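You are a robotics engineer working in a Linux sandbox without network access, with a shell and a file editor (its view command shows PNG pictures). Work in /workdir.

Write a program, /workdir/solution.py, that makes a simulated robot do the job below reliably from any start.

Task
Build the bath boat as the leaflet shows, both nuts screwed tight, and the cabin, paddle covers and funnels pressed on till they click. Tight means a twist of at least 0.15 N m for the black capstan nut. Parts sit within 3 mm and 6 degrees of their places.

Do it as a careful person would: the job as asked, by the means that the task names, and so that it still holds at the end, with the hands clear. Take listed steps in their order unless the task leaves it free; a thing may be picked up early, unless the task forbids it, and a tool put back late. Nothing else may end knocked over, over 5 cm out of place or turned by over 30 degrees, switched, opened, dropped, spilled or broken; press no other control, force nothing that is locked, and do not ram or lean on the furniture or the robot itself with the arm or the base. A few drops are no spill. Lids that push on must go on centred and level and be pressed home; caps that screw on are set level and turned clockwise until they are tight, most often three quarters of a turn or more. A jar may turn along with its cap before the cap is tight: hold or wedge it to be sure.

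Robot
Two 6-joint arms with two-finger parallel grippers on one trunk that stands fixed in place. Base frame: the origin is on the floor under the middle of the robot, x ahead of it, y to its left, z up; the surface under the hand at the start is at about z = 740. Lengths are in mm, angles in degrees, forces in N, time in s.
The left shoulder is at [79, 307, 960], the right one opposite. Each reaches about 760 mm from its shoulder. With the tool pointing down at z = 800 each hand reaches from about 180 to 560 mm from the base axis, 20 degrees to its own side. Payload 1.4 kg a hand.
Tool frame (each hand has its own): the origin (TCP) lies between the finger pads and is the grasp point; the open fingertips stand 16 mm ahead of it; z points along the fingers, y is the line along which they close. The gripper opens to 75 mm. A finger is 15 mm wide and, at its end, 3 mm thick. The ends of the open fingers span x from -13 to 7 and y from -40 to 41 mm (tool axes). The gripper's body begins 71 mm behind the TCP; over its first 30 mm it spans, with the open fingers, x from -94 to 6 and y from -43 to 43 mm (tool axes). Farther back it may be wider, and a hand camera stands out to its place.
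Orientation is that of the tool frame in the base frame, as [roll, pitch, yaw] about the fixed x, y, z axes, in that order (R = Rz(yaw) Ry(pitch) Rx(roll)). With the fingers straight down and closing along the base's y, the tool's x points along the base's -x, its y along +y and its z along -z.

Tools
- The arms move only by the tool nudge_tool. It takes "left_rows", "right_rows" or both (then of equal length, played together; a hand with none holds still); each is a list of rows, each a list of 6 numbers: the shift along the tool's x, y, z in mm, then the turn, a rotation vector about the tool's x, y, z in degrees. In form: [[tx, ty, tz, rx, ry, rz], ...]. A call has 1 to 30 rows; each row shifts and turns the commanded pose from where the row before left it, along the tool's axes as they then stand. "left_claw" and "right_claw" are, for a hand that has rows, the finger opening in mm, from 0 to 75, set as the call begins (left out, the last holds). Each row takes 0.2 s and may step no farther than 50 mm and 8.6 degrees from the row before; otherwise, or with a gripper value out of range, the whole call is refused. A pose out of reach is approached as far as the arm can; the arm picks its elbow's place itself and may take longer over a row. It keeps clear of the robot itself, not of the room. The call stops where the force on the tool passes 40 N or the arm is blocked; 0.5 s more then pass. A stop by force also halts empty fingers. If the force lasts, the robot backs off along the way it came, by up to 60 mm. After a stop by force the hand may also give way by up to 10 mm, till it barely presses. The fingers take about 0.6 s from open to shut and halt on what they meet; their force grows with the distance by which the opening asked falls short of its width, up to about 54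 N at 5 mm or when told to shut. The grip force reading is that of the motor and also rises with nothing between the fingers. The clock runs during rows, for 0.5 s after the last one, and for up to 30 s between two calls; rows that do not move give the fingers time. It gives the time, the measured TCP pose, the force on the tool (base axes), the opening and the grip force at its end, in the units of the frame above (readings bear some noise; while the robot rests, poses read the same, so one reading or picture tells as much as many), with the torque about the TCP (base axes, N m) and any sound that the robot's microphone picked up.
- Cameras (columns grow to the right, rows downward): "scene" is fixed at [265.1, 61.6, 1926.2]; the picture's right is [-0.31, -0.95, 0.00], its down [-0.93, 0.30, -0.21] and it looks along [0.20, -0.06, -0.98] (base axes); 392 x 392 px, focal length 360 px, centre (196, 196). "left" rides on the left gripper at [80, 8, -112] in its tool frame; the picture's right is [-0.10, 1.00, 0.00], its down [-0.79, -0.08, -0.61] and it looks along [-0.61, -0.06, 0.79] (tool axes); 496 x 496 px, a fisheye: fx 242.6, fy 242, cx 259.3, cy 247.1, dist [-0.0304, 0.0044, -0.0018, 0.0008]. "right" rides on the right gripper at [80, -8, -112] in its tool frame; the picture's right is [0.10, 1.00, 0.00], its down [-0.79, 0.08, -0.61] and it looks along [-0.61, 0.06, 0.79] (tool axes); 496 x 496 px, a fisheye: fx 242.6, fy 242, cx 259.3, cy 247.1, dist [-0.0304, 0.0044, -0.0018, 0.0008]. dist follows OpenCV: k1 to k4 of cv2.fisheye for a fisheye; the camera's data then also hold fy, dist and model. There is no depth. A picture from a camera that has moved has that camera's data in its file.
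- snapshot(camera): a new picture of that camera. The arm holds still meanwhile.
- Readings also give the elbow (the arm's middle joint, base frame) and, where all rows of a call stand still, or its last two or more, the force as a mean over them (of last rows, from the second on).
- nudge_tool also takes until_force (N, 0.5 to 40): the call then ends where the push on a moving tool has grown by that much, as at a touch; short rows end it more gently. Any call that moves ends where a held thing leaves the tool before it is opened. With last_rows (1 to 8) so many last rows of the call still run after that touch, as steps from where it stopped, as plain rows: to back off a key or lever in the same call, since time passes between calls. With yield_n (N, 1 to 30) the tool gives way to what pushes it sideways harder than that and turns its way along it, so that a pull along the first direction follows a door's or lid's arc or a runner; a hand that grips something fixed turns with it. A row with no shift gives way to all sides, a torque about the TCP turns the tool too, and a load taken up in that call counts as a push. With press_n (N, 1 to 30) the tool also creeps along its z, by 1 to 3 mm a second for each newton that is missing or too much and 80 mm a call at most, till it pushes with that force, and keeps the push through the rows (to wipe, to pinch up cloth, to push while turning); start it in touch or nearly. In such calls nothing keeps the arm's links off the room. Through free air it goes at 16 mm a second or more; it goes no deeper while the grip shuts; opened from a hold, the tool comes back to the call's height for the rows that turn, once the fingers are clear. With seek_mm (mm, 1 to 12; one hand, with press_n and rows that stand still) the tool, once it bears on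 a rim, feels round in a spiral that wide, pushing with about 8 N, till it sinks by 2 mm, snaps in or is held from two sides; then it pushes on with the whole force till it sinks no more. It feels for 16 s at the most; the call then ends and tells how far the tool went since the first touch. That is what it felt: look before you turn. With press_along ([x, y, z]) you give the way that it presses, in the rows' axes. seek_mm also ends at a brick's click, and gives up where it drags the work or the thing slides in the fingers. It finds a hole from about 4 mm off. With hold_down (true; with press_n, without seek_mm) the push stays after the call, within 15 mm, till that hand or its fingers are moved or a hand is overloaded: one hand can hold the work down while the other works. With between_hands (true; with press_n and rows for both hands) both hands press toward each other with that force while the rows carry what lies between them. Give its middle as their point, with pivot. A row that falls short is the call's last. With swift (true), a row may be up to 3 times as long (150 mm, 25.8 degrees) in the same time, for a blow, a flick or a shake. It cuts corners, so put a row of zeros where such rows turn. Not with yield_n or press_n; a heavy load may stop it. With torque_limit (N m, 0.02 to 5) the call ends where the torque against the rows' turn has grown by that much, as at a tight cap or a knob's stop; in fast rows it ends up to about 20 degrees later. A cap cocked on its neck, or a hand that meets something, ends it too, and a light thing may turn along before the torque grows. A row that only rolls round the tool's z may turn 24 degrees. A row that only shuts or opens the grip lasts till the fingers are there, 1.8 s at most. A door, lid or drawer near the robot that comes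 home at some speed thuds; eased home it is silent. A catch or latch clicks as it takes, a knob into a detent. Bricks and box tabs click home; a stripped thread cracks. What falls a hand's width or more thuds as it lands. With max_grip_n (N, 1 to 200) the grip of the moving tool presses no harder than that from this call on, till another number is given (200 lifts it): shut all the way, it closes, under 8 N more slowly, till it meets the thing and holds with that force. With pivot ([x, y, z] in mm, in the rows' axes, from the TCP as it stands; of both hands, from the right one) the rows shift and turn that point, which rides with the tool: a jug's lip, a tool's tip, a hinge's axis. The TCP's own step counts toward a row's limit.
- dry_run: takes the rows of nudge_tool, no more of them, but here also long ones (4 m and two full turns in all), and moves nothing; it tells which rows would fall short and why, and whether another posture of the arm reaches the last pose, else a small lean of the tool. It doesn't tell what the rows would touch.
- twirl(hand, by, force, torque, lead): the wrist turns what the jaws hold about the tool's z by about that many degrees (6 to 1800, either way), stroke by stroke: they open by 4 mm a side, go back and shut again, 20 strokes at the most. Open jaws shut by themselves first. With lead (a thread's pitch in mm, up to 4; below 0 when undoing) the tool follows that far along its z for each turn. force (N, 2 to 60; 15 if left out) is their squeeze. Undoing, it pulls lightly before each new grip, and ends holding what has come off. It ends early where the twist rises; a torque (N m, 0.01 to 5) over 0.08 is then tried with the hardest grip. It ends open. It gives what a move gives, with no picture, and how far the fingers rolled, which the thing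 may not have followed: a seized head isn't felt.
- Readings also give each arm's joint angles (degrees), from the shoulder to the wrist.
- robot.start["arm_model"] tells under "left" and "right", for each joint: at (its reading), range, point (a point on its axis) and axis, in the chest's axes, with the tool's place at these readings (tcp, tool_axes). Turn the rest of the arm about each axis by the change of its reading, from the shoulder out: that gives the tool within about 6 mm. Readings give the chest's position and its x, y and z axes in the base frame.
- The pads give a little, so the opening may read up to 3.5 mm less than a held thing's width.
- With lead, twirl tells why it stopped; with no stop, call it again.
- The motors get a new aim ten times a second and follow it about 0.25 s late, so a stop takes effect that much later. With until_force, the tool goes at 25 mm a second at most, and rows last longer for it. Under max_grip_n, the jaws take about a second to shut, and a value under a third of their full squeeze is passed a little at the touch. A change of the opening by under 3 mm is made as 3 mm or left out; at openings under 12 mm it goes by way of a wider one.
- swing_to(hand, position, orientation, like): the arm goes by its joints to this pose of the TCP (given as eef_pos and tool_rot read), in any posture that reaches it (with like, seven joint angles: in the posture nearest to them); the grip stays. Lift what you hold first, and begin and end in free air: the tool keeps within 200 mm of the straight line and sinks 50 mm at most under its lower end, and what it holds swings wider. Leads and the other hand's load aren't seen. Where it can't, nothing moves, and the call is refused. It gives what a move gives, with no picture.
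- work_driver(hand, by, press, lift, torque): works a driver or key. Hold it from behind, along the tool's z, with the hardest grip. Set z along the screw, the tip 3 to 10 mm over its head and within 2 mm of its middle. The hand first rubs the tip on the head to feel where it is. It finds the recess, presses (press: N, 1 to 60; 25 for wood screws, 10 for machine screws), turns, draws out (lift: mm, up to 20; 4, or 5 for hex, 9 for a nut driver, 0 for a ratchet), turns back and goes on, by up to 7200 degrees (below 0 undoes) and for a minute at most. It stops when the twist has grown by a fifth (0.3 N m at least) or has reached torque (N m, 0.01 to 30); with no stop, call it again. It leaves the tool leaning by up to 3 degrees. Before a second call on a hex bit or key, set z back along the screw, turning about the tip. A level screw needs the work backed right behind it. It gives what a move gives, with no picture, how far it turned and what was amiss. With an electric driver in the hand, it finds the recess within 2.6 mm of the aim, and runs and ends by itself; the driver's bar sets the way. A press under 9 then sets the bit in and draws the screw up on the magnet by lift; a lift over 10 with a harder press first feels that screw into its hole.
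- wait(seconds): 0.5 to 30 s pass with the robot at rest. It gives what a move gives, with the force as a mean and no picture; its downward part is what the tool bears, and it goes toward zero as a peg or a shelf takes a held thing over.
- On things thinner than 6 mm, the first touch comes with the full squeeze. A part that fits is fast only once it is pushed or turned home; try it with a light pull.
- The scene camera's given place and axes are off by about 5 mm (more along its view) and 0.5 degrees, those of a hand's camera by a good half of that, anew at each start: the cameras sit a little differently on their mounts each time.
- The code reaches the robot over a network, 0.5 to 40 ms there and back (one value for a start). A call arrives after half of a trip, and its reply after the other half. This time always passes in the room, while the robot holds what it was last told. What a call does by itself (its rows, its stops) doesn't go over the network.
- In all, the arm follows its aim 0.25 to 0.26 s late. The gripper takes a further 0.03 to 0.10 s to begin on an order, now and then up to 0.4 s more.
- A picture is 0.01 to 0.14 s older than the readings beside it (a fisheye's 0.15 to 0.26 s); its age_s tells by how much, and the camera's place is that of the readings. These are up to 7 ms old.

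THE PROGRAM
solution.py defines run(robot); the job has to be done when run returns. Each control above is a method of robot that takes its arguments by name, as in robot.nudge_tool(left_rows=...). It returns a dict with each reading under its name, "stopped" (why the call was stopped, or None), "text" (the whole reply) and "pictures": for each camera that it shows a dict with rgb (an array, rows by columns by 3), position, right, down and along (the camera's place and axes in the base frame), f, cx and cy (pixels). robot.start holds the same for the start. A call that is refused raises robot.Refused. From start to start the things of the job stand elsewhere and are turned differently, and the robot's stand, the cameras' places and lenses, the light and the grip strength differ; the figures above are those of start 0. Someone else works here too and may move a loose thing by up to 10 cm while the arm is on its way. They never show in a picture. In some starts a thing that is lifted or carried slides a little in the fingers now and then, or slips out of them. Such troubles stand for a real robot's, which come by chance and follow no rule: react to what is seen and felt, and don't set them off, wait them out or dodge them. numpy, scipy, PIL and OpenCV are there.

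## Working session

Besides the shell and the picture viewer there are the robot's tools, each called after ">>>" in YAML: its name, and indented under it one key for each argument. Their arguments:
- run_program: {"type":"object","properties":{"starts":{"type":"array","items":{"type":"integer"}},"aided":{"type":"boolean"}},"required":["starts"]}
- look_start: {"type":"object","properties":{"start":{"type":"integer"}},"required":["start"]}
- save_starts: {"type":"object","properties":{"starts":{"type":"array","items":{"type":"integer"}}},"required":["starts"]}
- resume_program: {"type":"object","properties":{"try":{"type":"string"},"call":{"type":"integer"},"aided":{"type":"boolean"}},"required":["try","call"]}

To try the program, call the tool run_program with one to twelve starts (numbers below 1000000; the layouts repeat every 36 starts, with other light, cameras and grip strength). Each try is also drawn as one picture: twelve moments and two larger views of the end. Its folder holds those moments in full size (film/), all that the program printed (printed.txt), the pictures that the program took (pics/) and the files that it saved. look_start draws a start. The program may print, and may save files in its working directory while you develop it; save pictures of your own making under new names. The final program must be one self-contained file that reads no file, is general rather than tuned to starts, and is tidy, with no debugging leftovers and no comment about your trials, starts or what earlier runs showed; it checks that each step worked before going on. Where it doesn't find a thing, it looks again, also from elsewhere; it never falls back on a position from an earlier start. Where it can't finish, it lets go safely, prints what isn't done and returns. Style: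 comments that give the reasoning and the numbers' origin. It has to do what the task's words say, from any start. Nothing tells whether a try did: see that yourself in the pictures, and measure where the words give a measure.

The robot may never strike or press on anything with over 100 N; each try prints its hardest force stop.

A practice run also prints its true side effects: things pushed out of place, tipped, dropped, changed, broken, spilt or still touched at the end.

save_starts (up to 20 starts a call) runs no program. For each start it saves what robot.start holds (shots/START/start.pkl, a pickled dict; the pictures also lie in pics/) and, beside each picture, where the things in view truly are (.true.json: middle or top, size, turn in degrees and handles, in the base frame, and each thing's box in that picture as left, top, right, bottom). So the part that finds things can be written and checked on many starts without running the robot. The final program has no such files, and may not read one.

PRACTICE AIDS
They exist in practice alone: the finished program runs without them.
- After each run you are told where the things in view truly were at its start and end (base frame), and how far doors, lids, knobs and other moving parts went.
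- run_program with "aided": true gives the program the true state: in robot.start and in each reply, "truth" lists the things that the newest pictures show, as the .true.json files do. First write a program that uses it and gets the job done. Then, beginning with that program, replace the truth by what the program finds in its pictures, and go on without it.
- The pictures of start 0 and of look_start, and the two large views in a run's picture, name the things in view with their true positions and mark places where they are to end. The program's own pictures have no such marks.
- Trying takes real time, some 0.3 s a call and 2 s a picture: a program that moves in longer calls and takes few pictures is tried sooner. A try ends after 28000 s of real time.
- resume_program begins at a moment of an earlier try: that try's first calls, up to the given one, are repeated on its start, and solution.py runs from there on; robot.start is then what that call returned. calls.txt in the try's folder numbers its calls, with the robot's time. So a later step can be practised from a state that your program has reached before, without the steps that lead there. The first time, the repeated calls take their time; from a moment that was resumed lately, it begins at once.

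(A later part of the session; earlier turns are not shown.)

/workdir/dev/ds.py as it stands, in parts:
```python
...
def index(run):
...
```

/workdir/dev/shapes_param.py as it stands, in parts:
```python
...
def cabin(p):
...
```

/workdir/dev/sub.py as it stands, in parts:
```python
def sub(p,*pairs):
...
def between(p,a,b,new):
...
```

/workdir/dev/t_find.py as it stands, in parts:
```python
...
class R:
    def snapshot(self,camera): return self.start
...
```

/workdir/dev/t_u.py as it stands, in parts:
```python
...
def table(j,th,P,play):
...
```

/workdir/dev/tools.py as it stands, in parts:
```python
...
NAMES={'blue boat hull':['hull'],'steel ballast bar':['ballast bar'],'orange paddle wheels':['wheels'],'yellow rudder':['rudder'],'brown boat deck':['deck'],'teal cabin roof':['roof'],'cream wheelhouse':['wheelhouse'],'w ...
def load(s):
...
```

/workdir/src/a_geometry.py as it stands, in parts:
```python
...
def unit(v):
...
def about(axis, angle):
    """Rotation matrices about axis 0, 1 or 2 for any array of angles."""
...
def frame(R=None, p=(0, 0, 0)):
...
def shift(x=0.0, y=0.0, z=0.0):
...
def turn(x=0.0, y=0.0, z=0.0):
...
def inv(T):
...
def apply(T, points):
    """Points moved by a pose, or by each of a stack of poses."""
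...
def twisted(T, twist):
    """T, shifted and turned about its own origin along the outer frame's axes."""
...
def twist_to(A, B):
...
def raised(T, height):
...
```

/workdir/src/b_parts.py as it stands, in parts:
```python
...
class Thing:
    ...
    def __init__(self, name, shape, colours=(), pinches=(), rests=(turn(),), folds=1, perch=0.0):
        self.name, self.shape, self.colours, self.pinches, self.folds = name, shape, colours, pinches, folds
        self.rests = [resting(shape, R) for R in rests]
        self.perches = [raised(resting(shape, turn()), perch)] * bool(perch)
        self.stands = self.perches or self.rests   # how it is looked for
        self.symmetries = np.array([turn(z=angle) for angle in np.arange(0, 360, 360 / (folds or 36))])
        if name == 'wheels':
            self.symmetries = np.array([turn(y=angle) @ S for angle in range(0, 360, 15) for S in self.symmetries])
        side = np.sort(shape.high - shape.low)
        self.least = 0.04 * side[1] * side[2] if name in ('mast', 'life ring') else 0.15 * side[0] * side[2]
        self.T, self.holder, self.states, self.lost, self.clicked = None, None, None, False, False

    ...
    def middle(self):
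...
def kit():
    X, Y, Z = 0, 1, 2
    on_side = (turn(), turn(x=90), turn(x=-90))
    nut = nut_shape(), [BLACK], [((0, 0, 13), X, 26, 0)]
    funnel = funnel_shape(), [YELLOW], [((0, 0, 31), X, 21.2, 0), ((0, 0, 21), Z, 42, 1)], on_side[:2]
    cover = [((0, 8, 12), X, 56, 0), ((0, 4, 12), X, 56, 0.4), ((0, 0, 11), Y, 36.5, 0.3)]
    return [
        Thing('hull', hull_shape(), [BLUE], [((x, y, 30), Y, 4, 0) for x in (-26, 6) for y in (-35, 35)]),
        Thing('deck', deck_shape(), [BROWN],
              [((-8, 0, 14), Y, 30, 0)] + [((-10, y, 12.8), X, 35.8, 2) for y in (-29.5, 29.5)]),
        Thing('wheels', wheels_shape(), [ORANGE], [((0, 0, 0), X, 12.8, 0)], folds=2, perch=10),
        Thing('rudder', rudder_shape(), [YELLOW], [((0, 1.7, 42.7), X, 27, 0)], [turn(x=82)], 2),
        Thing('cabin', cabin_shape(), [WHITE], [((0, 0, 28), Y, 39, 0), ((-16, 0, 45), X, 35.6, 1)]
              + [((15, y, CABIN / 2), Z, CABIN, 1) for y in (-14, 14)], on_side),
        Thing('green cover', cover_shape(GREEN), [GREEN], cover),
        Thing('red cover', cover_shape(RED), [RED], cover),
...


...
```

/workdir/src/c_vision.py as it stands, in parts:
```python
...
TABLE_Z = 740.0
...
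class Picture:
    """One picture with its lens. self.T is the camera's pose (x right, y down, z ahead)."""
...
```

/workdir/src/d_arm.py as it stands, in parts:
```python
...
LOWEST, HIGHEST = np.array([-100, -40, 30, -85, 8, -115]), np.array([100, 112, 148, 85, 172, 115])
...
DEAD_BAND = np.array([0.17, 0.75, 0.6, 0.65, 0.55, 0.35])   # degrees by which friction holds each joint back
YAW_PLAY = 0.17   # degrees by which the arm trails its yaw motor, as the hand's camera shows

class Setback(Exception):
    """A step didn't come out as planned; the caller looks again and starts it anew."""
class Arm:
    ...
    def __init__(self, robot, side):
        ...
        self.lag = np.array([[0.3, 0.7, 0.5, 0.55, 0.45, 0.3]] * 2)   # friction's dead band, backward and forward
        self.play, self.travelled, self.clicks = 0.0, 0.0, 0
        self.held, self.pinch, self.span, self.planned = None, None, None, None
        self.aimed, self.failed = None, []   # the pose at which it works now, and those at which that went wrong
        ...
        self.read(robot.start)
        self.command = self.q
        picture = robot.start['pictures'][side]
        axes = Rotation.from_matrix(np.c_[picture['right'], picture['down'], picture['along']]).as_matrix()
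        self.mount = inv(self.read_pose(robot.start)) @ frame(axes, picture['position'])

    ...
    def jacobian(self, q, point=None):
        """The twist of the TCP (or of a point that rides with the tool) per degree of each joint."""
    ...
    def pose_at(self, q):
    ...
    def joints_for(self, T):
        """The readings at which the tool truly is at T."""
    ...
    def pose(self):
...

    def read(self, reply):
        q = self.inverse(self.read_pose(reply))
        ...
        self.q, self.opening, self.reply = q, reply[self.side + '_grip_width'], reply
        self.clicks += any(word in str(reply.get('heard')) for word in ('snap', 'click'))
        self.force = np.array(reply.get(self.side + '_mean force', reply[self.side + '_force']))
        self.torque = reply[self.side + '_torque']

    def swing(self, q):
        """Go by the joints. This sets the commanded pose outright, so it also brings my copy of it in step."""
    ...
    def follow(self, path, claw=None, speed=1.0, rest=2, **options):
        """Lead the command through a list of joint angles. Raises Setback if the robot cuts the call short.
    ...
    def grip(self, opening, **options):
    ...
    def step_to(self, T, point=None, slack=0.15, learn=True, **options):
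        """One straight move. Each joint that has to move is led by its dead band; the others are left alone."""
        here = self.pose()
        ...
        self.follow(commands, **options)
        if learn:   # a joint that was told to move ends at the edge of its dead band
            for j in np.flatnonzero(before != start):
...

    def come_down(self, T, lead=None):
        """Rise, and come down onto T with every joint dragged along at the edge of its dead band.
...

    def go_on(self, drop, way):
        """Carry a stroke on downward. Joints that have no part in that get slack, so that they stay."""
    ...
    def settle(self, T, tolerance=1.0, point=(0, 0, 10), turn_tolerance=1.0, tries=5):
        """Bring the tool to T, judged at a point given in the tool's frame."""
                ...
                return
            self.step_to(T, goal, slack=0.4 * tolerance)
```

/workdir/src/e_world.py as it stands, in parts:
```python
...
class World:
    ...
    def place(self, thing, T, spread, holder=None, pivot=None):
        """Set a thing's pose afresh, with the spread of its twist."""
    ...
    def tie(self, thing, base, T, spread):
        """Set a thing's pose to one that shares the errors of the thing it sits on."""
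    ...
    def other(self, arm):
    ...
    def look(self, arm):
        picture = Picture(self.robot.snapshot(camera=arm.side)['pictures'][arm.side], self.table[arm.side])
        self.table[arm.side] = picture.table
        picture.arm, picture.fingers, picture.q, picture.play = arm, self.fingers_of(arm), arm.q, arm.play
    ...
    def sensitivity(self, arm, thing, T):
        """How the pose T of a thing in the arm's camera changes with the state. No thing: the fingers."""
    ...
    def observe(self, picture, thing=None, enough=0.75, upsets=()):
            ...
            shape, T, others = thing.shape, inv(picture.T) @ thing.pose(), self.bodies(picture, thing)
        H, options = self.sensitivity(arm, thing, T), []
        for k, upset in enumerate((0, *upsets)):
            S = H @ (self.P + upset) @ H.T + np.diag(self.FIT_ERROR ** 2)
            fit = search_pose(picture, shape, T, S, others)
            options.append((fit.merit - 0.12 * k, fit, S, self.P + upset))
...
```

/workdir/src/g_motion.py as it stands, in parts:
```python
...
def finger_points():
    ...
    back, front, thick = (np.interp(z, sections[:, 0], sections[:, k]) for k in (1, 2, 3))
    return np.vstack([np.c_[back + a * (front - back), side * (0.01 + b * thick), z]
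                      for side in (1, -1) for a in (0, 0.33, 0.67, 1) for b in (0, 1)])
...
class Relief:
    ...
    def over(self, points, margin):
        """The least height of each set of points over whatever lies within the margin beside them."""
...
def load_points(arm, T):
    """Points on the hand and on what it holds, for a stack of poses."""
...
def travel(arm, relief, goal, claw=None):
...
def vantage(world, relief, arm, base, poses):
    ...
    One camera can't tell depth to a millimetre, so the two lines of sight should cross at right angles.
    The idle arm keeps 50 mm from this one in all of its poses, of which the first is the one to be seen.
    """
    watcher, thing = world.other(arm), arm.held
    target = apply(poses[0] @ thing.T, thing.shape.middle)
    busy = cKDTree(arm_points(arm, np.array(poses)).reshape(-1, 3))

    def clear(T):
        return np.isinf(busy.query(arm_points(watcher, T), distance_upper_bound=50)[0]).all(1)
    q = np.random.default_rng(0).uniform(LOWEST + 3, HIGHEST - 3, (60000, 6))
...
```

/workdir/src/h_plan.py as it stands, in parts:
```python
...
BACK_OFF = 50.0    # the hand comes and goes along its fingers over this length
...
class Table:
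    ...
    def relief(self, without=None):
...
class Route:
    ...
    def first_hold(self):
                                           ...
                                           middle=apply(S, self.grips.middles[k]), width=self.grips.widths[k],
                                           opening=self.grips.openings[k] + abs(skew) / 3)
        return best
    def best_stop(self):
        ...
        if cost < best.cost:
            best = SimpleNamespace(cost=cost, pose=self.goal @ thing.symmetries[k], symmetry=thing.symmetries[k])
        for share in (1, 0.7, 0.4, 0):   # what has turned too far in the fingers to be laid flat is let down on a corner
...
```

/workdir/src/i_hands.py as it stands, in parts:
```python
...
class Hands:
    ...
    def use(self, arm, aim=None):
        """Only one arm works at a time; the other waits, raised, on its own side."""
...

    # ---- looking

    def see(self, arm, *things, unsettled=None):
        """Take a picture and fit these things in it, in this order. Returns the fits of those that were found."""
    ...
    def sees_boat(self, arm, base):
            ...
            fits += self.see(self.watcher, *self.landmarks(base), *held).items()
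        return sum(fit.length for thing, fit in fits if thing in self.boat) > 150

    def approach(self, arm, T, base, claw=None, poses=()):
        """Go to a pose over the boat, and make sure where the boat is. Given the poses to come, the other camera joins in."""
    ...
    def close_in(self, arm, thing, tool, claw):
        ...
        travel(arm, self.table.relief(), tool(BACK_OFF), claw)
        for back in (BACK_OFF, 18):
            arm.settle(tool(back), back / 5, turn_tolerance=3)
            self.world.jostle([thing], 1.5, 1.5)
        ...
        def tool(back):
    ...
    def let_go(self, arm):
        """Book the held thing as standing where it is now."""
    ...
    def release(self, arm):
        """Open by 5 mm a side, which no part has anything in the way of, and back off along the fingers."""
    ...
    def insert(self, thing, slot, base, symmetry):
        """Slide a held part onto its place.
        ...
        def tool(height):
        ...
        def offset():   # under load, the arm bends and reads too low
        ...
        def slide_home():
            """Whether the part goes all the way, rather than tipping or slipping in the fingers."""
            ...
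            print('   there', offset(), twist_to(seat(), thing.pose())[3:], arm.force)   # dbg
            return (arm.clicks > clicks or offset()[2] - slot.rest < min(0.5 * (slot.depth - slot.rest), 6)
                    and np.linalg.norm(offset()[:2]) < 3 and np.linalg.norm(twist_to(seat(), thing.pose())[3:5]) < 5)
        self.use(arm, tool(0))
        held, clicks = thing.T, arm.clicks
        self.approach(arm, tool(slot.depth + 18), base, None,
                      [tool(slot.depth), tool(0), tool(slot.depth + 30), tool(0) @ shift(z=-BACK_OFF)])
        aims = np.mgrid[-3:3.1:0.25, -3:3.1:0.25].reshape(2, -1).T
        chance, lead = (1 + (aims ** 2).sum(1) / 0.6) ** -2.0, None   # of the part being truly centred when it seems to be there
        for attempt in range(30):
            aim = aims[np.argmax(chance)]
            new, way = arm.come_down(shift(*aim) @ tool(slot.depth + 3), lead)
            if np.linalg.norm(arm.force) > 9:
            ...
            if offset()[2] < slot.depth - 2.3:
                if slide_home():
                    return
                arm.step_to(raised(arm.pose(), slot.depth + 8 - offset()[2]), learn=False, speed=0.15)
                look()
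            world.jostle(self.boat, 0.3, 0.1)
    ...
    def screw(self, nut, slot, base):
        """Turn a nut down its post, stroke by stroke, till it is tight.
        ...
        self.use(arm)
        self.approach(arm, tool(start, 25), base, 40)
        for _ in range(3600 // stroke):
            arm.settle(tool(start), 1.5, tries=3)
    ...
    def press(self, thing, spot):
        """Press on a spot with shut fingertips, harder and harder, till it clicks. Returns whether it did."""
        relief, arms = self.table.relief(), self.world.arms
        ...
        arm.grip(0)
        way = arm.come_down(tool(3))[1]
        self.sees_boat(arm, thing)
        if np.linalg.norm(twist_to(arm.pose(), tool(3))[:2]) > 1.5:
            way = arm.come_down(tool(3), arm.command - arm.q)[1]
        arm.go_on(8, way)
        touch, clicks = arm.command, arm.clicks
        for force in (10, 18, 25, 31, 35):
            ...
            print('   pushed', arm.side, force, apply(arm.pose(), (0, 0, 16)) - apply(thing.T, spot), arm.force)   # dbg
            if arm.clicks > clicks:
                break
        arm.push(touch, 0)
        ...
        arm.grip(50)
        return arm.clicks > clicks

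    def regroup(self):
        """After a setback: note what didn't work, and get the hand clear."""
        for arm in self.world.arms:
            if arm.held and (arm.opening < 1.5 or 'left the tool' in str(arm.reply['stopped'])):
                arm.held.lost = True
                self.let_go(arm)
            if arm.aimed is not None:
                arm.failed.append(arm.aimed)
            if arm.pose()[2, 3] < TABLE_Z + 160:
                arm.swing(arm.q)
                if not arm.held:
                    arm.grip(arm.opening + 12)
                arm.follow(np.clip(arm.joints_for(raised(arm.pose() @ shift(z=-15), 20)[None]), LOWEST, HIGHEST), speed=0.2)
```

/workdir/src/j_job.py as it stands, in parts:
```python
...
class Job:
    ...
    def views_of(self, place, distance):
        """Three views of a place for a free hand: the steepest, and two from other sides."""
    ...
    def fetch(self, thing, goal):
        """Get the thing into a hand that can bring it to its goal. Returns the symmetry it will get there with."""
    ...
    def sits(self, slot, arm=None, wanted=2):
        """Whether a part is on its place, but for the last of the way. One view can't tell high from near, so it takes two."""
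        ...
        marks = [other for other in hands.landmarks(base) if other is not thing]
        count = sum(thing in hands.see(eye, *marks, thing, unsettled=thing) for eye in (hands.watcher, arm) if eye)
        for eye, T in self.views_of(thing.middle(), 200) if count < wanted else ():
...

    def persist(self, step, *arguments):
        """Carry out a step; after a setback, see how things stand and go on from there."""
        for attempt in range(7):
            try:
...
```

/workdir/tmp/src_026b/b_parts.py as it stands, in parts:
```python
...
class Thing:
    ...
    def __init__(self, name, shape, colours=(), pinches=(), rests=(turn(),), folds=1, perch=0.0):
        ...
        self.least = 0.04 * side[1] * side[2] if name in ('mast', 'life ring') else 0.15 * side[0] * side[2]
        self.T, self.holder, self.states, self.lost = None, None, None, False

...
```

```bash
cd /workdir/dev; export OMP_NUM_THREADS=1; cat > mv.py <<'E'
# things that jumped between two pictures without having been held
from tools import *
import glob,re
for d in sorted(glob.glob(f'/workdir/runs/{sys.argv[1]}*')):
    log=open(d+'/log.txt').read();picks=[(int(c),n) for n,c in re.findall(r' pick (.*?) (?:left|right) .* call (\d+)',log)];last={};o=[]
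    try:
      with open(d+'/calls.pkl','rb') as f:
        i=-1
        while True:
            n,kw,r=pickle.load(f);i+=1
            cur=[p for c,p in picks if c<i][-1:] or ['']
            for t in r.get('truth') or []:
                k=t['name'];c=np.array(t.get('centre',(0,0,0)))
                two='nut' in k or 'funnel' in k
                if k in last and not two and np.linalg.norm(c-last[k][1])>12 and c[2]<790:
                    held=[p for cc,p in picks if last[k][0]-25<cc<i-8 and p in NAMES.get(k,[])] or (cur[0] in NAMES.get(k,[]) and i>[c for c,p in picks if c<i][-1]+7)
                    if not held: o.append(f'{last[k][0]}-{i} {k.split()[-1]} {np.linalg.norm(c-last[k][1]):.0f} (at {cur[0].split()[-1:] })')
                last[k]=i,c
    except (EOFError,FileNotFoundError): pass
    print(d[-11:],o)
E
python3 mv.py 028; python3 mv.py 026;  ./lg 028_10 8 | head -12
```

```text
/028_start1 []
028_start10 ["98-99 wheelhouse 13 (at ['rudder'])", "107-108 cabin 15 (at ['rudder'])", "715-716 hull 12 (at ['nut'])"]
/028_start2 ["502-503 rudder 14 (at ['nut'])", "794-795 cover 33 (at ['cover'])", "831-832 roof 34 (at ['roof'])"]
/028_start3 ["608-609 cover 32 (at ['cover'])", "647-648 cover 32 (at ['cover'])", "726-727 roof 33 (at ['roof'])"]
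/028_start4 ["68-69 wheelhouse 31 (at ['wheelhouse'])", "244-245 deck 32 (at ['deck'])", "494-495 rudder 17 (at ['nut'])", "823-824 cover 35 (at ['cover'])"]
/028_start6 ["68-69 cover 31 (at ['cover'])"]
/028_start7 ["127-128 rudder 32 (at ['rudder'])", "651-652 bar 12 (at ['cabin'])", "1074-1075 wheelhouse 107 (at ['funnel'])"]
/028_start8 ["68-69 cabin 27 (at ['cabin'])", "255-256 deck 131 (at ['bar'])", "477-478 hull 17 (at ['nut'])", "477-478 bar 22 (at ['nut'])", "477-478 wheels 17 (at ['nut'])", "479-480 hull 63 (at ['nut'])", "479-480 bar 41 (at ['nut'])", "479-480 wheels 60 (at ['nut'])", "479-480 rudder 137 (at ['nut'])", "805-806 cover 33 (at ['cover'])"]
/026_start0 []
/026_start1 ["224-225 bar 34 (at ['bar'])"]
/026_start2 ["210-211 bar 35 (at ['bar'])", "410-411 deck 35 (at ['deck'])"]
/026_start3 ["70-71 rudder 30 (at ['rudder'])", "170-171 hull 15 (at ['wheels'])", "170-171 rudder 15 (at ['wheels'])"]
/026_start5 ["115-116 rudder 32 (at ['rudder'])", "177-178 bar 35 (at ['bar'])", "392-393 deck 35 (at ['deck'])", "625-626 rudder 19 (at ['nut'])", "711-712 cover 81 (at ['cover'])", "803-804 cover 36 (at ['cover'])"]
/026_start7 ["86-87 bar 25 (at ['bar'])", "120-121 rudder 32 (at ['rudder'])", "222-223 deck 29 (at ['deck'])", "245-246 hull 67 (at ['deck'])", "245-246 bar 60 (at ['deck'])", "245-246 wheels 66 (at ['deck'])", "245-246 rudder 88 (at ['deck'])", "435-436 roof 18 (at ['deck'])", "622-623 hull 34 (at ['nut'])", "622-623 bar 34 (at ['nut'])", "622-623 wheels 33 (at ['nut'])", "622-623 rudder 32 (at ['nut'])"]
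== 8 cabin call 797
 pick cabin right at [292 -460] lean 0 w 39.0 skew 0 cost 3.6 call 797
 #799 see r cabin! 0.28/380
 SETBACK the cabin is not where it was
 find cabin call 802
 sightings cabin [(0.87, 295, -446, 759)]
 found at [295 -446 760] up [0 1 0] call 806
 pick cabin right at [295 -446] lean 0 w 34.0 skew 0 cost 13.7 call 806
 #808 see r cabin 1.35/600
 #810 see r cabin 1.33/706
 #816 see r cabin 1.15/641
 held: span 33.2 pinch [-0.8 -0.1 9.1] planned [-0 0 8] turned [0.2 -0.2 -0.4]
```

```bash
cd /workdir/dev; export OMP_NUM_THREADS=1; ./lg 028_8 5 | head -8; ./lg 028_7 14 | head -8;  python3 cl.py 028_start8 250 262 deck | cut -c1-100;  python3 cl.py 028_start7 1072 1078 wheelh | cut -c1-100; python3 cl.py 028_start10 94 109 | cut -c1-100; cat ../src/f_search.py
```

```text
== 5 deck call 245
 tow deck [705 88 750] call 245
 #249 see l deck 1.28/936
 #251 see l deck 1.27/752
 find deck call 257
 sightings deck [(0.82, 578, 89, 749)]
 found at [579 90 750] up [0 0 1] call 261
 pick deck right at [579 90] lean 40 w 30.0 skew 0 cost 10.0 call 261
== 14 wheelhouse call 1066
 tow wheelhouse [720 -254 754] call 1066
 #1068 see r wheel 1.03/315
 #1070 see r wheel 0.90/268
 find wheelhouse call 1076
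 sightings wheelhouse [(0.82, 627, -202, 754)]
 found at [627 -203 754] up [0 0 1] call 1081
 pick wheelhouse right at [627 -203] lean 30 w 31 skew 0 cost 2.6 call 1081
250 nudge l 6 [685.6, 91.3, 776.8] [143.1, -4.7, 57.4] F [-3.05, 1.31, 0.88] w 40.1  
251 snap deck [696.0, 86.0, 751.0] y98 t0
252 nudge l 2 [684.4, 90.2, 774.0] [143.5, -4.5, 57.2] F [-1.91, 0.9, 0.55] w 0.0  
253 nudge l 4 [696.0, 83.2, 766.3] [142.5, -4.8, 57.1] F [-3.87, 1.4, 0.98] w 0.0  
254 nudge l 3 [698.6, 86.2, 766.5] [142.4, -4.9, 57.4] F [-4.46, 1.15, 1.11] w 0.0  
255 nudge l 6 [698.0, 86.3, 764.1] [143.0, -4.5, 57.2] F [-3.11, 0.55, 6.34] w 0.0  
256 nudge l 26 [559.6, 88.0, 762.7] [142.7, -5.3, 57.4] F [1.1, -0.8, -0.5] w 0.0  
257 nudge l 8 [563.4, 92.5, 811.8] [142.2, -5.1, 58.4] F [-0.32, -0.14, -0.98] w 0.0  
258 nudge l 27 [502.6, 47.4, 896.2] [169.9, -25.7, 66.1] F [-0.21, 1.01, -0.31] w 74.5  
259 snap deck [569.0, 88.0, 751.0] y64 t0
260 nudge l 14 [535.5, 124.3, 891.4] [174.9, 5.3, 65.2] F [2.13, -1.32, 0.09] w 74.5  
261 snap deck [569.0, 88.0, 751.0] y64 t0
262 nudge l 22 [297.4, 349.7, 1050.5] [-179.8, 14.1, -168.5] F [0.83, -0.07, 0.84] w 74.5  
1072 nudge r 4 [717.0, -250.5, 783.4] [-147.1, -13.1, -74.8] F [-4.59, -0.84, 0.65] w 0.0  
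1073 nudge r 3 [717.1, -250.8, 782.9] [-147.0, -13.0, -74.7] F [-0.95, -0.44, 0.69] w 0.0  
1074 nudge r 6 [716.1, -250.3, 780.4] [-147.6, -12.7, -74.5] F [-3.0, -0.21, 5.07] w 0.0  
1075 nudge r 21 [621.3, -197.4, 783.1] [-146.4, -13.9, -75.2] F [1.7, 0.4, 0.1] w 0.0  
1076 nudge r 8 [620.9, -198.0, 826.6] [-146.3, -13.2, -75.3] F [0.05, 0.27, -1.43] w 0.0  
1077 nudge r 16 [568.2, -177.5, 885.8] [-165.7, -12.3, -70.0] F [0.29, 0.1, -0.85] w 74.9  
1078 snap wheelh [625.0, -197.0, 754.0] y-96 t0
94 nudge r 12 [225.9, -320.3, 810.8] [-175.2, -31.1, 148.2] F [1.04, -0.27, -0.26] w 50.8  
95 snap 
96 nudge r 17 [208.9, -335.3, 784.8] [-176.9, -28.5, 96.0] F [0.9, -0.3, 1.4] w 50.6  
97 swing r 0 [209.0, -335.0, 784.9] [-176.9, -28.6, 96.1] F [0.5, 0.5, 0.3] w 50.6  
98 swing r 0 [209.0, -335.0, 784.9] [-176.9, -28.5, 96.1] F [1.2, 0.2, -0.4] w 50.6  
99 nudge r 2 [216.3, -335.3, 786.4] [-178.3, -28.8, 95.8] F [1.26, 0.01, -0.07] w 62.8  
100 nudge r 6 [216.0, -339.3, 815.3] [-178.2, -29.5, 95.1] F [0.52, 0.85, -1.06] w 62.8  
101 nudge r 12 [224.2, -340.5, 810.6] [-176.6, -31.2, 150.9] F [0.85, -0.79, -0.11] w 54.6  
102 snap 
103 nudge r 5 [210.7, -336.0, 781.8] [-175.8, -30.5, 151.9] F [-0.63, -0.63, 4.61] w 54.6  
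104 snap 
105 nudge r 4 [208.9, -334.8, 778.7] [-175.4, -29.7, 151.6] F [2.78, -0.3, 18.25] w 54.6  
106 nudge r 4 [208.0, -335.5, 777.6] [-175.4, -29.3, 151.4] F [3.56, 0.91, 22.92] w 54.6  
107 nudge r 4 [207.5, -335.9, 777.7] [-175.4, -29.4, 151.6] F [3.01, 1.45, 22.7] w 54.6  
108 nudge r 2 [201.8, -346.6, 778.1] [-171.9, -29.2, 150.5] F [1.0, -2.5, 20.47] w 0.0  
109 swing r 0 [202.7, -349.2, 779.2] [-171.2, -29.1, 150.0] F [0.4, 0.3, 2.2] w 0.0  
from e_world import *

# ------------------------------------------------------------------- finding

LYING = np.array([4, 4, 0.2, 0.3, 0.3, 5])   # the spread of a pose on the table that isn't refined yet


def hand_mask(picture):
    """The pixels that the hand itself hides, or that lie outside the fisheye's circle."""
    if 'hand' not in picture.maps:
        steps = np.arange(0, picture.size, 4) + 1.5
        pixels = np.stack(np.meshgrid(steps, steps), -1).reshape(-1, 2)
        tool = inv(picture.arm.mount)
        hidden = np.isfinite(cast_scene([(picture.fingers, tool), (HAND_BODY, tool)], picture.rays(pixels))[0])
        hidden = (hidden | ~picture.shows(pixels, 2)).reshape(len(steps), -1).astype(np.uint8)
        picture.maps['hand'] = cv2.resize(cv2.dilate(hidden, np.ones((3, 3))), (picture.size,) * 2,
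                                          interpolation=cv2.INTER_NEAREST) > 0
    return picture.maps['hand']


def patches(picture, thing):
    """The places where a patch of the thing's colours suggests that it lies."""
    like = np.max([picture.likeness(colour) for colour in thing.colours], axis=0)
    mask = ((like > 0.5) & (like > picture.likeness(TABLE)) & ~hand_mask(picture)).astype(np.uint8)
    mask = cv2.morphologyEx(mask, cv2.MORPH_CLOSE, np.ones((3, 3)))
    count, labels, stats, centres = cv2.connectedComponentsWithStats(mask)
    height = apply(thing.stands[-1], thing.shape.middle)[2]
    side = np.sort(thing.shape.high - thing.shape.low)
    places = []
    for i in np.argsort(-stats[1:, 4]) + 1:
        place = picture.on_plane(centres[i], TABLE_Z + height)
        distance = np.linalg.norm(place - picture.T[:3, 3])
        area = stats[i, 4] * (distance / picture.focal[0]) ** 2
        if stats[i, 4] >= 8 and distance < 750 and thing.least < area < 2 * side[1] * side[2]:
            places.append(place)
    return places


def region_match(picture, thing, T, reach):
    """Paint the thing at pose T and slide that over the picture by up to reach mm.

    Returns a score (1: every pixel has its colour and none of them lies just outside) and the pose.
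    """
    shape, seen = thing.shape, inv(picture.T) @ T
    pixels = picture.project(apply(seen, shape.corners))
    step = max(1.0, np.ptp(pixels, axis=0).max() / 48)
    slide = int(reach * picture.focal[0] / np.linalg.norm(apply(seen, shape.middle)) / step) + 1
    columns, rows = (np.arange(a - (3 + slide) * step, b + (3 + slide) * step, step) for a, b in zip(pixels.min(0), pixels.max(0)))
    grid = np.stack(np.meshgrid(columns, rows), -1)
    inner = grid[slide:-slide, slide:-slide]
    painted = cast_scene([(shape, seen)], picture.rays(inner.reshape(-1, 2)), picture.T[2, :3])[1].reshape(inner.shape[:2])
    solid = painted != UNKNOWN
    known = picture.shows(grid, 1) & (picture.sample(grid, hand_mask(picture).astype(np.float32)) < 0.5)
    around = (cv2.dilate(solid.astype(np.uint8), np.ones((5, 5))) > 0) & ~solid
    table = picture.sample(grid, picture.likeness(TABLE))

    def correlate(values, template):
        return cv2.matchTemplate((values * known).astype(np.float32), template.astype(np.float32), cv2.TM_CCORR)

    colours = set(painted[solid]) - {GLARE, SHADED}
    if not colours:
        return 0.0, T
    like = {colour: picture.sample(grid, picture.likeness(colour)) for colour in colours}
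    total = sum(correlate(like[colour] - 0.5 * table, painted == colour) for colour in colours)
    total = total - correlate(np.max([like[colour] for colour in colours], axis=0) * (1 - table), around)
    total /= np.isin(painted, list(colours)).sum()
    row, column = np.unravel_index(np.argmax(total), total.shape)
    middle = apply(T, shape.middle)
    pixel = picture.project(apply(seen, shape.middle)) + step * (np.array([column, row]) - slide)
    return float(total[row, column]), shift(*(picture.on_plane(pixel, middle[2]) - middle)) @ T


def in_view(picture, place, radius):
    """How well a picture shows a ball: the share of it that is clear, over the square of its distance in m."""
    around = place + radius * np.array([[0, 0, 0], [1, 0, 0], [-1, 0, 0], [0, 1, 0], [0, -1, 0], [0.7, 0.7, 0], [-0.7, 0.7, 0],
                                        [0.7, -0.7, 0], [-0.7, -0.7, 0]])
    pixels = picture.project(apply(inv(picture.T), around))
    clear = picture.shows(pixels) & (picture.sample(pixels, hand_mask(picture).astype(np.float32)) < 0.5)
    return clear.mean() ** 4 / (np.linalg.norm(place - picture.T[:3, 3]) / 1000) ** 2


def guess_pose(world, picture, thing, place):
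    """Try every way in which the thing could lie at a place. Returns the best score and pose."""
    guesses = []
    for rest in thing.stands:
        span = 360 if rest[2, 2] < 0.99 else 360 / thing.folds if thing.folds else 1
        for yaw in np.arange(0, span, 15):
            T = shift(place[0], place[1], TABLE_Z) @ turn(z=yaw) @ rest
            guesses.append(region_match(picture, thing, T, 8 + 0.5 * thing.shape.radius))
    guesses.sort(key=lambda guess: -guess[0])
    return [lay(world, picture, thing, T) for score, T in guesses[:4] if score > max(0.2, 0.7 * guesses[0][0])]


def sightings(world, pictures, thing, allowed=lambda place: True):
    """All that looks like the thing in these pictures, as (score, pose), the best first.

    What lies on the table shows at the same place from everywhere; the leaflet's drawings don't.
    """
    places = np.array([place for picture in pictures for place in patches(picture, thing) if allowed(place)]).reshape(-1, 3)
    found, size = [], 12 + 0.6 * thing.shape.radius
    for _ in range(12):
        if len(places) == 0:
            break
        near = np.linalg.norm(places[:, None] - places, axis=2) < size
        group = near[np.argmax(near.sum(1))]
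        place, places = np.median(places[group], axis=0), places[~group]
        quality = np.array([in_view(picture, place, 0.8 * thing.shape.radius) for picture in pictures])
        views = [pictures[i] for i in np.argsort(-quality)[:4] if quality[i] >= 0.25 * quality.max()]
        if group.sum() < 0.5 * len(views):
            continue
        options = []
        for view in views[:2]:
            for score, T in guess_pose(world, view, thing, place):
                regions = [region_match(picture, thing, T, 10)[0] for picture in views]
                options.append((score * np.clip(np.mean(regions) / 0.65, 0, 1), T))
            if max([score for score, T in options], default=0) > 0.55 or not options:
                break
        if options:
            found.append(max(options, key=lambda option: option[0]))
    return sorted(found, key=lambda option: -option[0])


def lay(world, picture, thing, T):
    """Refine a guess of a thing lying on the table. Returns a score and the pose."""
    seen = inv(picture.T) @ T
    G = both(inv(picture.T)) @ lever(T[:3, 3] - apply(T, thing.shape.middle)) * [3, 3, 0.3, 0.3, 0.3, 6]
    covariance = G @ G.T + world.doubt(picture, T)
    fit = search_pose(picture, thing.shape, seen, covariance, world.bodies(picture, thing)[:2])
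    return (fit.score + fit.support) / 2, picture.T @ fit.T


def laid_flat(thing, T, rests):
    """The pose nearest to T in which the thing lies in one of these ways."""
    def misfit(pose):
        return np.linalg.norm(twist_to(T, pose)[2:])
    options = []
    for rest in rests:
        for S in thing.symmetries:
            M = T[:3, :3] @ (rest @ S)[:3, :3].T
            yaw = heading((M[0, 0] + M[1, 1], M[1, 0] - M[0, 1]))
            options.append(shift(*apply(T, thing.shape.middle)[:2], TABLE_Z) @ turn(z=yaw) @ rest @ S)
    return min(options, key=misfit)


def footprint(thing, T):
    return cv2.convexHull(apply(T, thing.shape.corners)[:, :2].astype(np.float32))


def gap_to(outline, place):
    """How far a place lies outside a convex outline (negative: inside)."""
    return -cv2.pointPolygonTest(outline, (float(place[0]), float(place[1])), True)


def assign(world, pictures, things, others, enough=0.3, allowed=lambda place: True):
    """Give each of these things the best of its sightings that is off the others and that no twin has taken."""
    taken = [footprint(thing, thing.T) for thing in others if thing.T is not None and not thing.holder]

    def free(place):
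        return allowed(place) and all(gap_to(outline, place) > 3 for outline in taken)
    found = {}
    for thing in things:   # twins share their shape, and so their sightings
        if thing.shape not in found:
            found[thing.shape] = sightings(world, pictures, thing, free)
            print('   sightings', thing.name, [(round(float(s), 2), *apply(T, thing.shape.middle).astype(int).tolist()) for s, T in found[thing.shape]])   # dbg
    options = [(score, thing, T) for thing in things for score, T in found[thing.shape]]
    for score, thing, T in sorted(options, key=lambda option: -option[0]):
        if score > enough and thing.T is None and free(apply(T, thing.shape.middle)):
            world.place(thing, laid_flat(thing, T, thing.stands), LYING)
            taken.append(footprint(thing, thing.T))


def allow_leaning(world, thing, others):
    """What overlaps one of the others may lean on it."""
    corners = apply(thing.T, thing.shape.corners)
    if any(gap_to(footprint(other, other.T), corner) < 2 for other in others for corner in corners):
        world.loosen(thing, [0, 0, 4, 8, 8, 0])
```

```bash
cd /workdir/dev; export OMP_NUM_THREADS=1; cat > bt.py <<'E'
from tools import *
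import glob,re
for d in sorted(glob.glob(f'/workdir/runs/{sys.argv[1]}*')):
    log=open(d+'/log.txt').read();sec=log[log.index('== 4'):log.index('== 5')].split('\n');H={};n=0
    for i,l in enumerate(sec):
        m=re.match(r'\s+#(\d+) see . bar',l)
        if m: n=int(m[1])
        if 'hover' in l: H[n]=np.array(re.findall(r'\[(.*?)\]',l)[1].split(),float)
    o=[]
    with open(d+'/calls.pkl','rb') as f:
        for i in range(max(H)+1):
            n,kw,r=pickle.load(f)
            if i in H:
                b=[t for t in r['truth'] if 'bar' in t['name']][0];h=[t for t in r['truth'] if 'hull' in t['name']][0]
                T=frame(turn(z=h['yaw']),h['centre'])@shift(17,0,-30);true=apply(inv(T),b['centre'])-[31,0,13.8+6]
                e=true-H[i]@T[:3,:3];o.append(f"{e[0]:.1f},{e[2]:.1f},t{b['tilt']}")
    print(d[-7:],' '.join(o[:9]),'...',' '.join(o[9:][-2:]))
E
python3 bt.py 028
```

```text
_start1 0.5,0.7,t0 2.7,2.0,t2 2.1,2.8,t2 -0.0,-0.1,t1 -0.2,0.2,t1 0.2,0.1,t1 0.4,-0.4,t1 ... 
start10 0.5,-1.1,t1 0.6,0.1,t0 0.9,-0.5,t0 1.3,-0.7,t1 0.8,-0.2,t1 1.3,-0.8,t1 1.5,-0.7,t0 0.5,-0.1,t1 0.8,-0.4,t1 ... 0.5,-1.3,t0 1.2,1.3,t1
_start2 0.8,-0.2,t0 ... 
_start3 -1.3,-0.8,t0 -1.3,-0.5,t0 -0.7,-0.6,t1 -0.9,-0.1,t1 -0.6,-0.1,t1 -0.9,-0.2,t1 ... 
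_start4 0.5,0.2,t1 -0.1,0.4,t1 0.2,0.3,t1 0.2,0.4,t1 ... 
_start6 -0.4,0.1,t1 0.3,0.3,t1 0.1,0.8,t1 ... 
_start7 3.5,4.7,t3 3.2,4.9,t3 2.9,4.9,t3 0.9,-0.9,t1 0.4,-0.0,t1 0.5,0.1,t1 -0.1,0.2,t1 0.4,-0.1,t1 0.6,-0.1,t1 ... 0.5,0.2,t1 0.1,0.6,t0
_start8 0.5,0.1,t0 -0.1,1.4,t0 0.0,1.1,t0 -0.1,0.8,t0 0.2,0.5,t0 0.1,0.7,t1 -0.0,0.6,t1 0.3,0.3,t0 0.1,0.9,t0 ... -0.3,0.6,t0
```

```bash
cd /workdir; cp -r src tmp/src_028; cat dev/sub.py dev/build.py; sed -n 1,40p src/a_geometry.py
```

```text
def sub(p,*pairs):
    p='/workdir/'+p;s=open(p).read()
    for a,b in pairs:
        assert a in s,(p,a)
        s=s.replace(a,b)
    open(p,'w').write(s)
def between(p,a,b,new):
    p='/workdir/'+p;s=open(p).read();i=s.index(a);j=s.index(b,i) if b else len(s)
    open(p,'w').write(s[:i]+new+s[j:])
# concatenates src/*.py into solution.py; with an argument appends dev/<arg>.py as a development tail
import glob,re,sys
parts=[]
for f in sorted(glob.glob('/workdir/src/[a-z]_*.py')):
    parts.append(re.sub(r'^from [a-z]_\w+ import \*\n','',open(f).read(),flags=re.M).strip('\n'))
text='\n\n\n'.join(parts)+'\n'
if len(sys.argv)==1: text=re.sub(r'^.*# dbg\n','',text,flags=re.M)
else:
    text="import os\nos.environ['OMP_NUM_THREADS']=os.environ['OPENBLAS_NUM_THREADS']='1'\n"+text+"\n\nimport sys\nsys.path.insert(0,'/workdir/dev')\nfrom harness import *\n"+open(f'/workdir/dev/{sys.argv[1]}.py').read()
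open('/workdir/solution.py','w').write(text)
from contextlib import suppress
from itertools import product
from types import SimpleNamespace

import cv2
import numpy as np
from scipy.linalg import eigh
from scipy.spatial import cKDTree
from scipy.spatial.transform import Rotation

# ------------------------------------------------------------------ geometry
# Poses are 4 x 4 matrices in mm. A twist is (shift in mm, rotation vector in degrees).

RAD = np.pi / 180
UP = np.array([0.0, 0.0, 1.0])


def unit(v):
    v = np.asarray(v, float)
    return v / (np.linalg.norm(v, axis=-1, keepdims=True) + 1e-12)


def rot(vector):
    return cv2.Rodrigues(np.asarray(vector, float) * RAD)[0]


def about(axis, angle):
    """Rotation matrices about axis 0, 1 or 2 for any array of angles."""
    R = np.zeros(np.shape(angle) + (3, 3))
    i, j = (axis + 1) % 3, (axis + 2) % 3
    R[..., axis, axis] = 1
    R[..., i, i] = R[..., j, j] = np.cos(np.multiply(angle, RAD))
    R[..., j, i] = np.sin(np.multiply(angle, RAD))
    R[..., i, j] = -R[..., j, i]
    return R


def rotvec(R):
    return Rotation.from_matrix(R[:3, :3]).as_rotvec(degrees=True)
```

```bash
cd /workdir/dev; cat > e1.py <<'E'
from sub import sub, between
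sub('src/d_arm.py',
("self.play, self.travelled, self.clicks = 0.0, 0.0, 0\n", "self.play, self.travelled = 0.0, 0.0\n        self.clicks, self.clashes = 0, 0   # how often a click was heard, and how often the other arm was in the way\n"),
("""        self.clicks += any(word in str(reply.get('heard')) for word in ('snap', 'click'))
""", "        self.listen(reply)\n"),
("    def read(self, reply):", """    def listen(self, reply):
        self.clicks += any(word in str(reply.get('heard')) for word in ('snap', 'click'))

    def read(self, reply):"""),
("""                self.command = self.q
                self.swing(self.q)
""", """                self.command, self.clashes = self.q, self.clashes + ('other arm' in self.reply['text'])
                self.swing(self.q)
"""),
("        if learn:   # a joint that was told to move ends at the edge of its dead band",
 "        if learn and self.force[2] < 3:   # unhindered, a joint that was told to move ends at the edge of its dead band"),
("""judged at a point given in the tool's frame.\"\"\"""", """judged at a point given in the tool's frame, unless it comes to bear on something.\"\"\""""),
("""            self.step_to(T, goal, slack=0.4 * tolerance)""", """            self.step_to(T, goal, slack=0.4 * tolerance)
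            if self.force[2] > 8:
                return"""))
between('src/d_arm.py', "    def come_down(", "    def go_on(", '''    def way_down(self, T, aside=(0, 0, 0)):
        """The way that each joint is to go in a stroke down onto T.

        Joints that have no part in the stroke are dragged all the same, so that they land alike each time.
        It then begins some mm off the vertical: as near to aside as may be.
        """
        q, above = self.joints_for(np.array([T, raised(T, 6)]))
        ways = np.where(np.abs(q - above) > 0.1, np.sign(q - above), list(product((1, -1), repeat=6)))
        return ways[np.argmin(np.linalg.norm(RUN_UP * ways @ self.jacobian(q)[:2].T + aside[:2], axis=1))]

    def come_down(self, T, way, lead):
        """Rise, and come down onto T with every joint dragged along at the edge of its dead band.

        lead is by how much the command is expected to end ahead of the joints. Returns by how much it did.
        """
        q, above = (self.joints_for(twisted(raised(T, height), -self.wobble)) for height in (0, 6))
        q[0], above[0] = q[0] + YAW_PLAY * way[0], above[0] + YAW_PLAY * way[0]
        top = above + lead - way * (2 * DEAD_BAND + RUN_UP)
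        self.follow([top] * 2 + list(np.linspace(top, above + lead, 4)[1:]) + list(np.linspace(above, q, 4)[1:] + lead))
        self.play = -YAW_PLAY * way[0]
        return self.command - self.q

''')
sub('src/d_arm.py', ("YAW_PLAY = 0.17 ", "RUN_UP = 0.7      # degrees of travel that take up a dead band even twice as wide\nYAW_PLAY = 0.17 "))
sub('src/e_world.py',
("""        picture = Picture(self.robot.snapshot(camera=arm.side)['pictures'][arm.side], self.table[arm.side])
""", """        reply = self.robot.snapshot(camera=arm.side)
        arm.listen(reply)
        picture = Picture(reply['pictures'][arm.side], self.table[arm.side])
"""),
("""        H, options = self.sensitivity(arm, thing, T), []
""", """        H, options = self.sensitivity(arm, thing, T), []
        # Polished steel's edges shift with what they mirror, so its size says little about its distance and tilt.
        error = self.FIT_ERROR * ([1, 1, 6, 6, 6, 1] if thing and STEEL in thing.colours else 1)
"""),
("S = H @ (self.P + upset) @ H.T + np.diag(self.FIT_ERROR ** 2)", "S = H @ (self.P + upset) @ H.T + np.diag(error ** 2)"))
sub('src/b_parts.py',
("    cover = [((0, 8, 12), X, 56, 0), ((0, 4, 12), X, 56, 0.4), ((0, 0, 11), Y, 36.5, 0.3)]",
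 "    # High up, where a cover's arch is narrower than its block; the farther outboard, the more room beside the cabin.\n"
 "    cover = [((0, y, 15.5), X, 56, cost) for y, cost in ((9, 0), (6, 0.15), (3, 0.5))] + [((0, 0, 11), Y, 36.5, 0.3)]"),
("((-16, 0, 45), X, 35.6, 1)", "((-16, 0, 47), X, 35.6, 1)"),
("self.T, self.holder, self.states, self.lost, self.clicked = None, None, None, False, False", "self.T, self.holder, self.states, self.lost = None, None, None, False"))
sub('src/g_motion.py',
("""    return np.vstack([np.c_[back + a""", """    back -= np.interp(z, [4, 14], [2.3, 0])   # their slanted backs touch that much sooner than they look
    return np.vstack([np.c_[back + a"""),
("The idle arm keeps 50 mm from this one in all of its poses, of which the first is the one to be seen.",
 "The idle arm keeps 62 mm from this one in all of its poses, of which the first is the one to be seen;\n    more if the robot has found that too little."),
("distance_upper_bound=50)[0]).all(1)", "distance_upper_bound=apart)[0]).all(1)"),
("    watcher, thing = world.other(arm), arm.held\n", "    watcher, thing = world.other(arm), arm.held\n    apart = 62 + 20 * (arm.clashes + watcher.clashes)\n"))
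sub('src/h_plan.py',
("opening=self.grips.openings[k] + abs(skew) / 3)", "opening=self.grips.openings[k] + abs(skew) / 3, failures=0)"),
("best = SimpleNamespace(cost=cost, pose=self.goal @ thing.symmetries[k], symmetry=thing.symmetries[k])",
 "symmetry = thing.symmetries[k]\n            best = SimpleNamespace(cost=cost + 2 * arm.planned.failures, pose=self.goal @ symmetry, symmetry=symmetry)"))
sub('src/i_hands.py',
("""    # ---- looking
""", """    def clicked(self):
        \"\"\"Whether a click was heard since the last part was brought to the boat.\"\"\"
        return any(arm.clicks for arm in self.world.arms)

    # ---- looking
"""),
("""        for back in (BACK_OFF, 18):
""", """        depth = apply(thing.T, thing.shape.corners)[:, 2].max() - apply(tool(0), (0, 0, 16))[2]
        for back in (BACK_OFF, np.clip(depth + 4, 18, 32)):
"""),
("""        held, clicks = thing.T, arm.clicks
        self.approach(arm, tool(slot.depth + 18), base, None,
""", """        held, arm.clicks, world.other(arm).clicks = thing.T, 0, 0
        # It comes from the side that is away from whatever stands next to its place.
        shifts = 5 * about(2, np.arange(0, 360, 15))[..., 0]
        heights = self.table.relief().over(load_points(arm, frame(None, shifts) @ tool(slot.depth + 8)), 6)
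        aside = 8 * unit(shifts[heights > 0].sum(0).round())
        self.approach(arm, shift(*aside) @ tool(slot.depth + 18), base, None,
"""),
("""        chance, lead = (1 + (aims ** 2).sum(1) / 0.6) ** -2.0, None   # of the part being truly centred when it seems to be there
        for attempt in range(30):
""", """        chance = (1 + (aims ** 2).sum(1) / 0.6) ** -2.0   # of the part being truly centred when it seems to be there
        way = arm.way_down(tool(slot.depth + 3), aside / 2)
        print('   aside', aside, way)   # dbg
        lead = way * DEAD_BAND
        for attempt in range(20):
"""),
("new, way = arm.come_down(shift(*aim) @ tool(slot.depth + 3), lead)", "new = arm.come_down(shift(*aim) @ tool(slot.depth + 3), way, lead)"),
("return (arm.clicks > clicks or offset()", "return (self.clicked() or offset()"),
("""                if slide_home():
                    return
""", """                if slide_home():
                    arm.clashes = world.other(arm).clashes = 0
                    return
"""),
("""        self.approach(arm, tool(start, 25), base, 40)
""", """        self.approach(arm, tool(start, 36), base, 44)
        arm.settle(tool(start, 25), 2, tries=3)
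"""),
("""        way = arm.come_down(tool(3))[1]
""", """        way = arm.way_down(tool(3), 4 * unit(apply(thing.T, spot) - apply(self.boat[0].T, (-10, 0, 0))) * ('cover' in thing.name))
        lead = arm.come_down(tool(3), way, way * DEAD_BAND)
"""),
("way = arm.come_down(tool(3), arm.command - arm.q)[1]", "arm.come_down(tool(3), way, lead)"),
("touch, clicks = arm.command, arm.clicks", "touch = arm.command"),
("            if arm.clicks > clicks:\n", "            if self.clicked():\n"),
("        return arm.clicks > clicks\n", "        if not self.clicked():\n            raise Setback(f'the {thing.name} does not click')\n"),
("till it clicks. Returns whether it did.", "till it clicks."),
("if thing in self.boat) > 150", "if thing in self.boat) > 100"))
between('src/i_hands.py', "    def regroup(", None, '''    def regroup(self):
        """After a setback: note what didn't work, and get the hands clear, the watching one first."""
        for arm in sorted(self.world.arms, key=lambda arm: arm is not self.watcher):
            if arm.held and (arm.opening < 1.5 or 'left the tool' in str(arm.reply['stopped'])):
                arm.held.lost = True
                self.let_go(arm)
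            if arm.aimed is not None:
                arm.failed.append(arm.aimed)
            if arm.held:
                arm.planned.failures += 1
            with suppress(Setback):
                if arm is self.watcher:
                    travel(arm, self.table.relief(), arm.pose_at(arm.parked))
                    self.watcher = None
                elif arm.pose()[2, 3] < TABLE_Z + 160:
                    arm.swing(arm.q)
                    if not arm.held:
                        arm.grip(arm.opening + 12)
                    arm.follow(np.clip(arm.joints_for(raised(arm.pose() @ shift(z=-15), 20)[None]), LOWEST, HIGHEST), speed=0.2)
''')
between('src/j_job.py', "        count = sum(thing in hands.see(eye", "    def persist(", '''
        def right():
            off = twist_to(base.T @ seat, thing.T)
            print('   misfit', count, off)   # dbg
            off[2] -= np.clip(off[2], 0, 1.5 * slot.rest)
            if slot.screws:   # once on its post a nut can't be askew; and if it has caught, it must not be lifted again
                return np.linalg.norm(off[:3]) < 6
            return np.linalg.norm(off[:3]) < 2.7 and np.linalg.norm(off[3:]) < 5   # the task allows 3 mm and 6 degrees
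        count = sum(thing in hands.see(eye, *marks, thing, unsettled=thing) for eye in (hands.watcher, arm) if eye)
        for eye, T in self.views_of(thing.middle(), 200):
            if count >= wanted and right():
                return True
            hands.use(eye)
            travel(eye, self.table.relief(), T, 75)
            count += thing in hands.see(eye, *marks, thing, unsettled=thing)
        thing.lost = count == 0
        return count > 0 and right()

    def mount(self, slot):
        thing, base, hands, arm = self.part[slot.part], self.part[slot.base], self.hands, None
        if thing not in self.boat:
            symmetry = self.fetch(thing, base.T @ slot.T)
            arm = thing.holder
            try:
                hands.insert(thing, slot, base, symmetry)
            except Setback:
                if not hands.clicked():   # the click's jolt may stop the arm
                    raise
            self.boat.append(thing)
            hands.release(arm)
        if not (slot.spot and hands.clicked()) and not self.sits(slot, arm):
            self.boat.remove(thing)
            raise Setback(f'the {thing.name} does not sit right')
        if slot.screws:
            arm = hands.screw(thing, slot, base)
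            if not self.sits(slot, arm, 1) or (thing.T - base.T @ slot.T)[2, 3] > 3:
                thing.lost = False
                raise Setback(f'the {thing.name} is not down on the deck')
        if slot.spot:
            if not hands.clicked():
                hands.press(thing, slot.spot)
            self.world.tie(thing, base, frame(thing.T, (base.T @ slot.T)[:3, 3]), [0.3] * 6)

''')
sub('src/j_job.py', ("for attempt in range(7):", "for attempt in range(10):"))
E
python3 e1.py; export OMP_NUM_THREADS=1; (ALL=1 V=1 python3 t_q.py 4 > ../tmp/q4.txt 2>&1 & ALL=1 V=1 python3 t_q.py 8 > ../tmp/q8.txt 2>&1; wait); cat ../tmp/q4.txt ../tmp/q8.txt
```

```text
rudder L8>8 L42>40    vantage 32 [124. 256.] 1.0 269 171
wheels R15>0    vantage 80 [226. 704.] 0.86 277 167
st bar R10>10w18    vantage 80 [ 40. 616.] 1.0 305 191
deck L20>20w36 L0>0w30    vantage 17 [462. 475.] 0.96 326 211
st nut R10>10    vantage 48 [ 53. 164.] 0.94 295 111
nd nut L0>0    vantage 61 [ 51. 159.] 1.0 338 167
cabin R10>10w34 L50>40w36 L0>0w39    vantage 21 [288. 389.] 0.99 302 128
 cover L10>10w56    vantage 80 [108. 289.] 0.99 323 156
 cover L20>20w56    vantage 80 [175. 480.] 0.86 236 101
roof L20>20w20    vantage 80 [420. 403.] 0.98 221 150
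funnel R40>50w21    vantage 80 [217. 162.] 0.98 190 83
funnel R31>30w21 L50>40w21    vantage 80 [148. 197.] 0.88 238 128
lhouse R10>10    vantage 65 [303. 199.] 1.0 214 123
e ring L20>20    vantage 18 [ 75. 193.] 0.99 353 239
mast R20>20    vantage 80 [167. 342.] 0.81 187 73
4: (469,135,97)->(394,12,84)|clr whee R0>0 |hull L0>0w4 |rudd L8>8 L42>40 |whee R15>0 |bar R10>10w18 |deck L20>20w36 L0>0w30 |nut R10>10 |nut L0>0 |cabi R10>10w34 L50>40w36 L0>0w39 |cove L10>10w56 |cove L20>20w56 |roof L20>20w20 |funn R40>50w21 |funn R31>30w21 L50>40w21 |whee R10>10 |ring L20>20 |mast R20>20  41s 12
rudder R12>12 R42>40    vantage 80 [ 93. 467.] 0.96 202 120
wheels R48>40    vantage 80 [166. 786.] 0.99 248 174
st bar R0>0w18    vantage 80 [ 15. 778.] 0.99 342 182
deck TOWl40(-140,0) L30>30w30 L0>0w30    vantage 35 [532. 395.] 1.0 325 169
st nut L0>0    vantage 66 [61. 75.] 1.0 308 149
nd nut L20>20    vantage 25 [ 51. 115.] 0.71 226 159
cabin R0>0w34 R40>50w36 R10>10w39    vantage 80 [369. 497.] 0.99 249 148
 cover L10>10w56 L20>20w56    vantage 80 [ 90. 416.] 0.93 241 178
 cover L0>0w56 L10>10w56    vantage 80 [ 89. 375.] 0.96 267 132
roof L10>10w20    vantage 19 [233. 202.] 1.0 304 157
funnel R14>10w21 R40>50w21    vantage 80 [226. 106.] 0.97 176 82
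funnel R40>50w21    vantage 80 [173. 101.] 0.98 187 82
lhouse R10>10    vantage 80 [140. 337.] 1.0 239 138
e ring L0>0    vantage 63 [ 56. 165.] 1.0 339 174
mast R50>50    vantage 80 [ 82. 279.] 0.92 261 172
8: (579,13,-78)->(402,-12,-84)|clr cabi R0>0w34 |hull L30>30w4 |rudd R12>12 R42>40 |whee R48>40 |bar R0>0w18 |deck TOWl40(-140,0) L30>30w30 L0>0w30 |nut L0>0 |nut L20>20 |cabi R0>0w34 R40>50w36 R10>10w39 |cove L10>10w56 L20>20w56 |cove L0>0w56 L10>10w56 |roof L10>10w20 |funn R14>10w21 R40>50w21 |funn R40>50w21 |whee R10>10 |ring L0>0 |mast R50>50  44s 14
```

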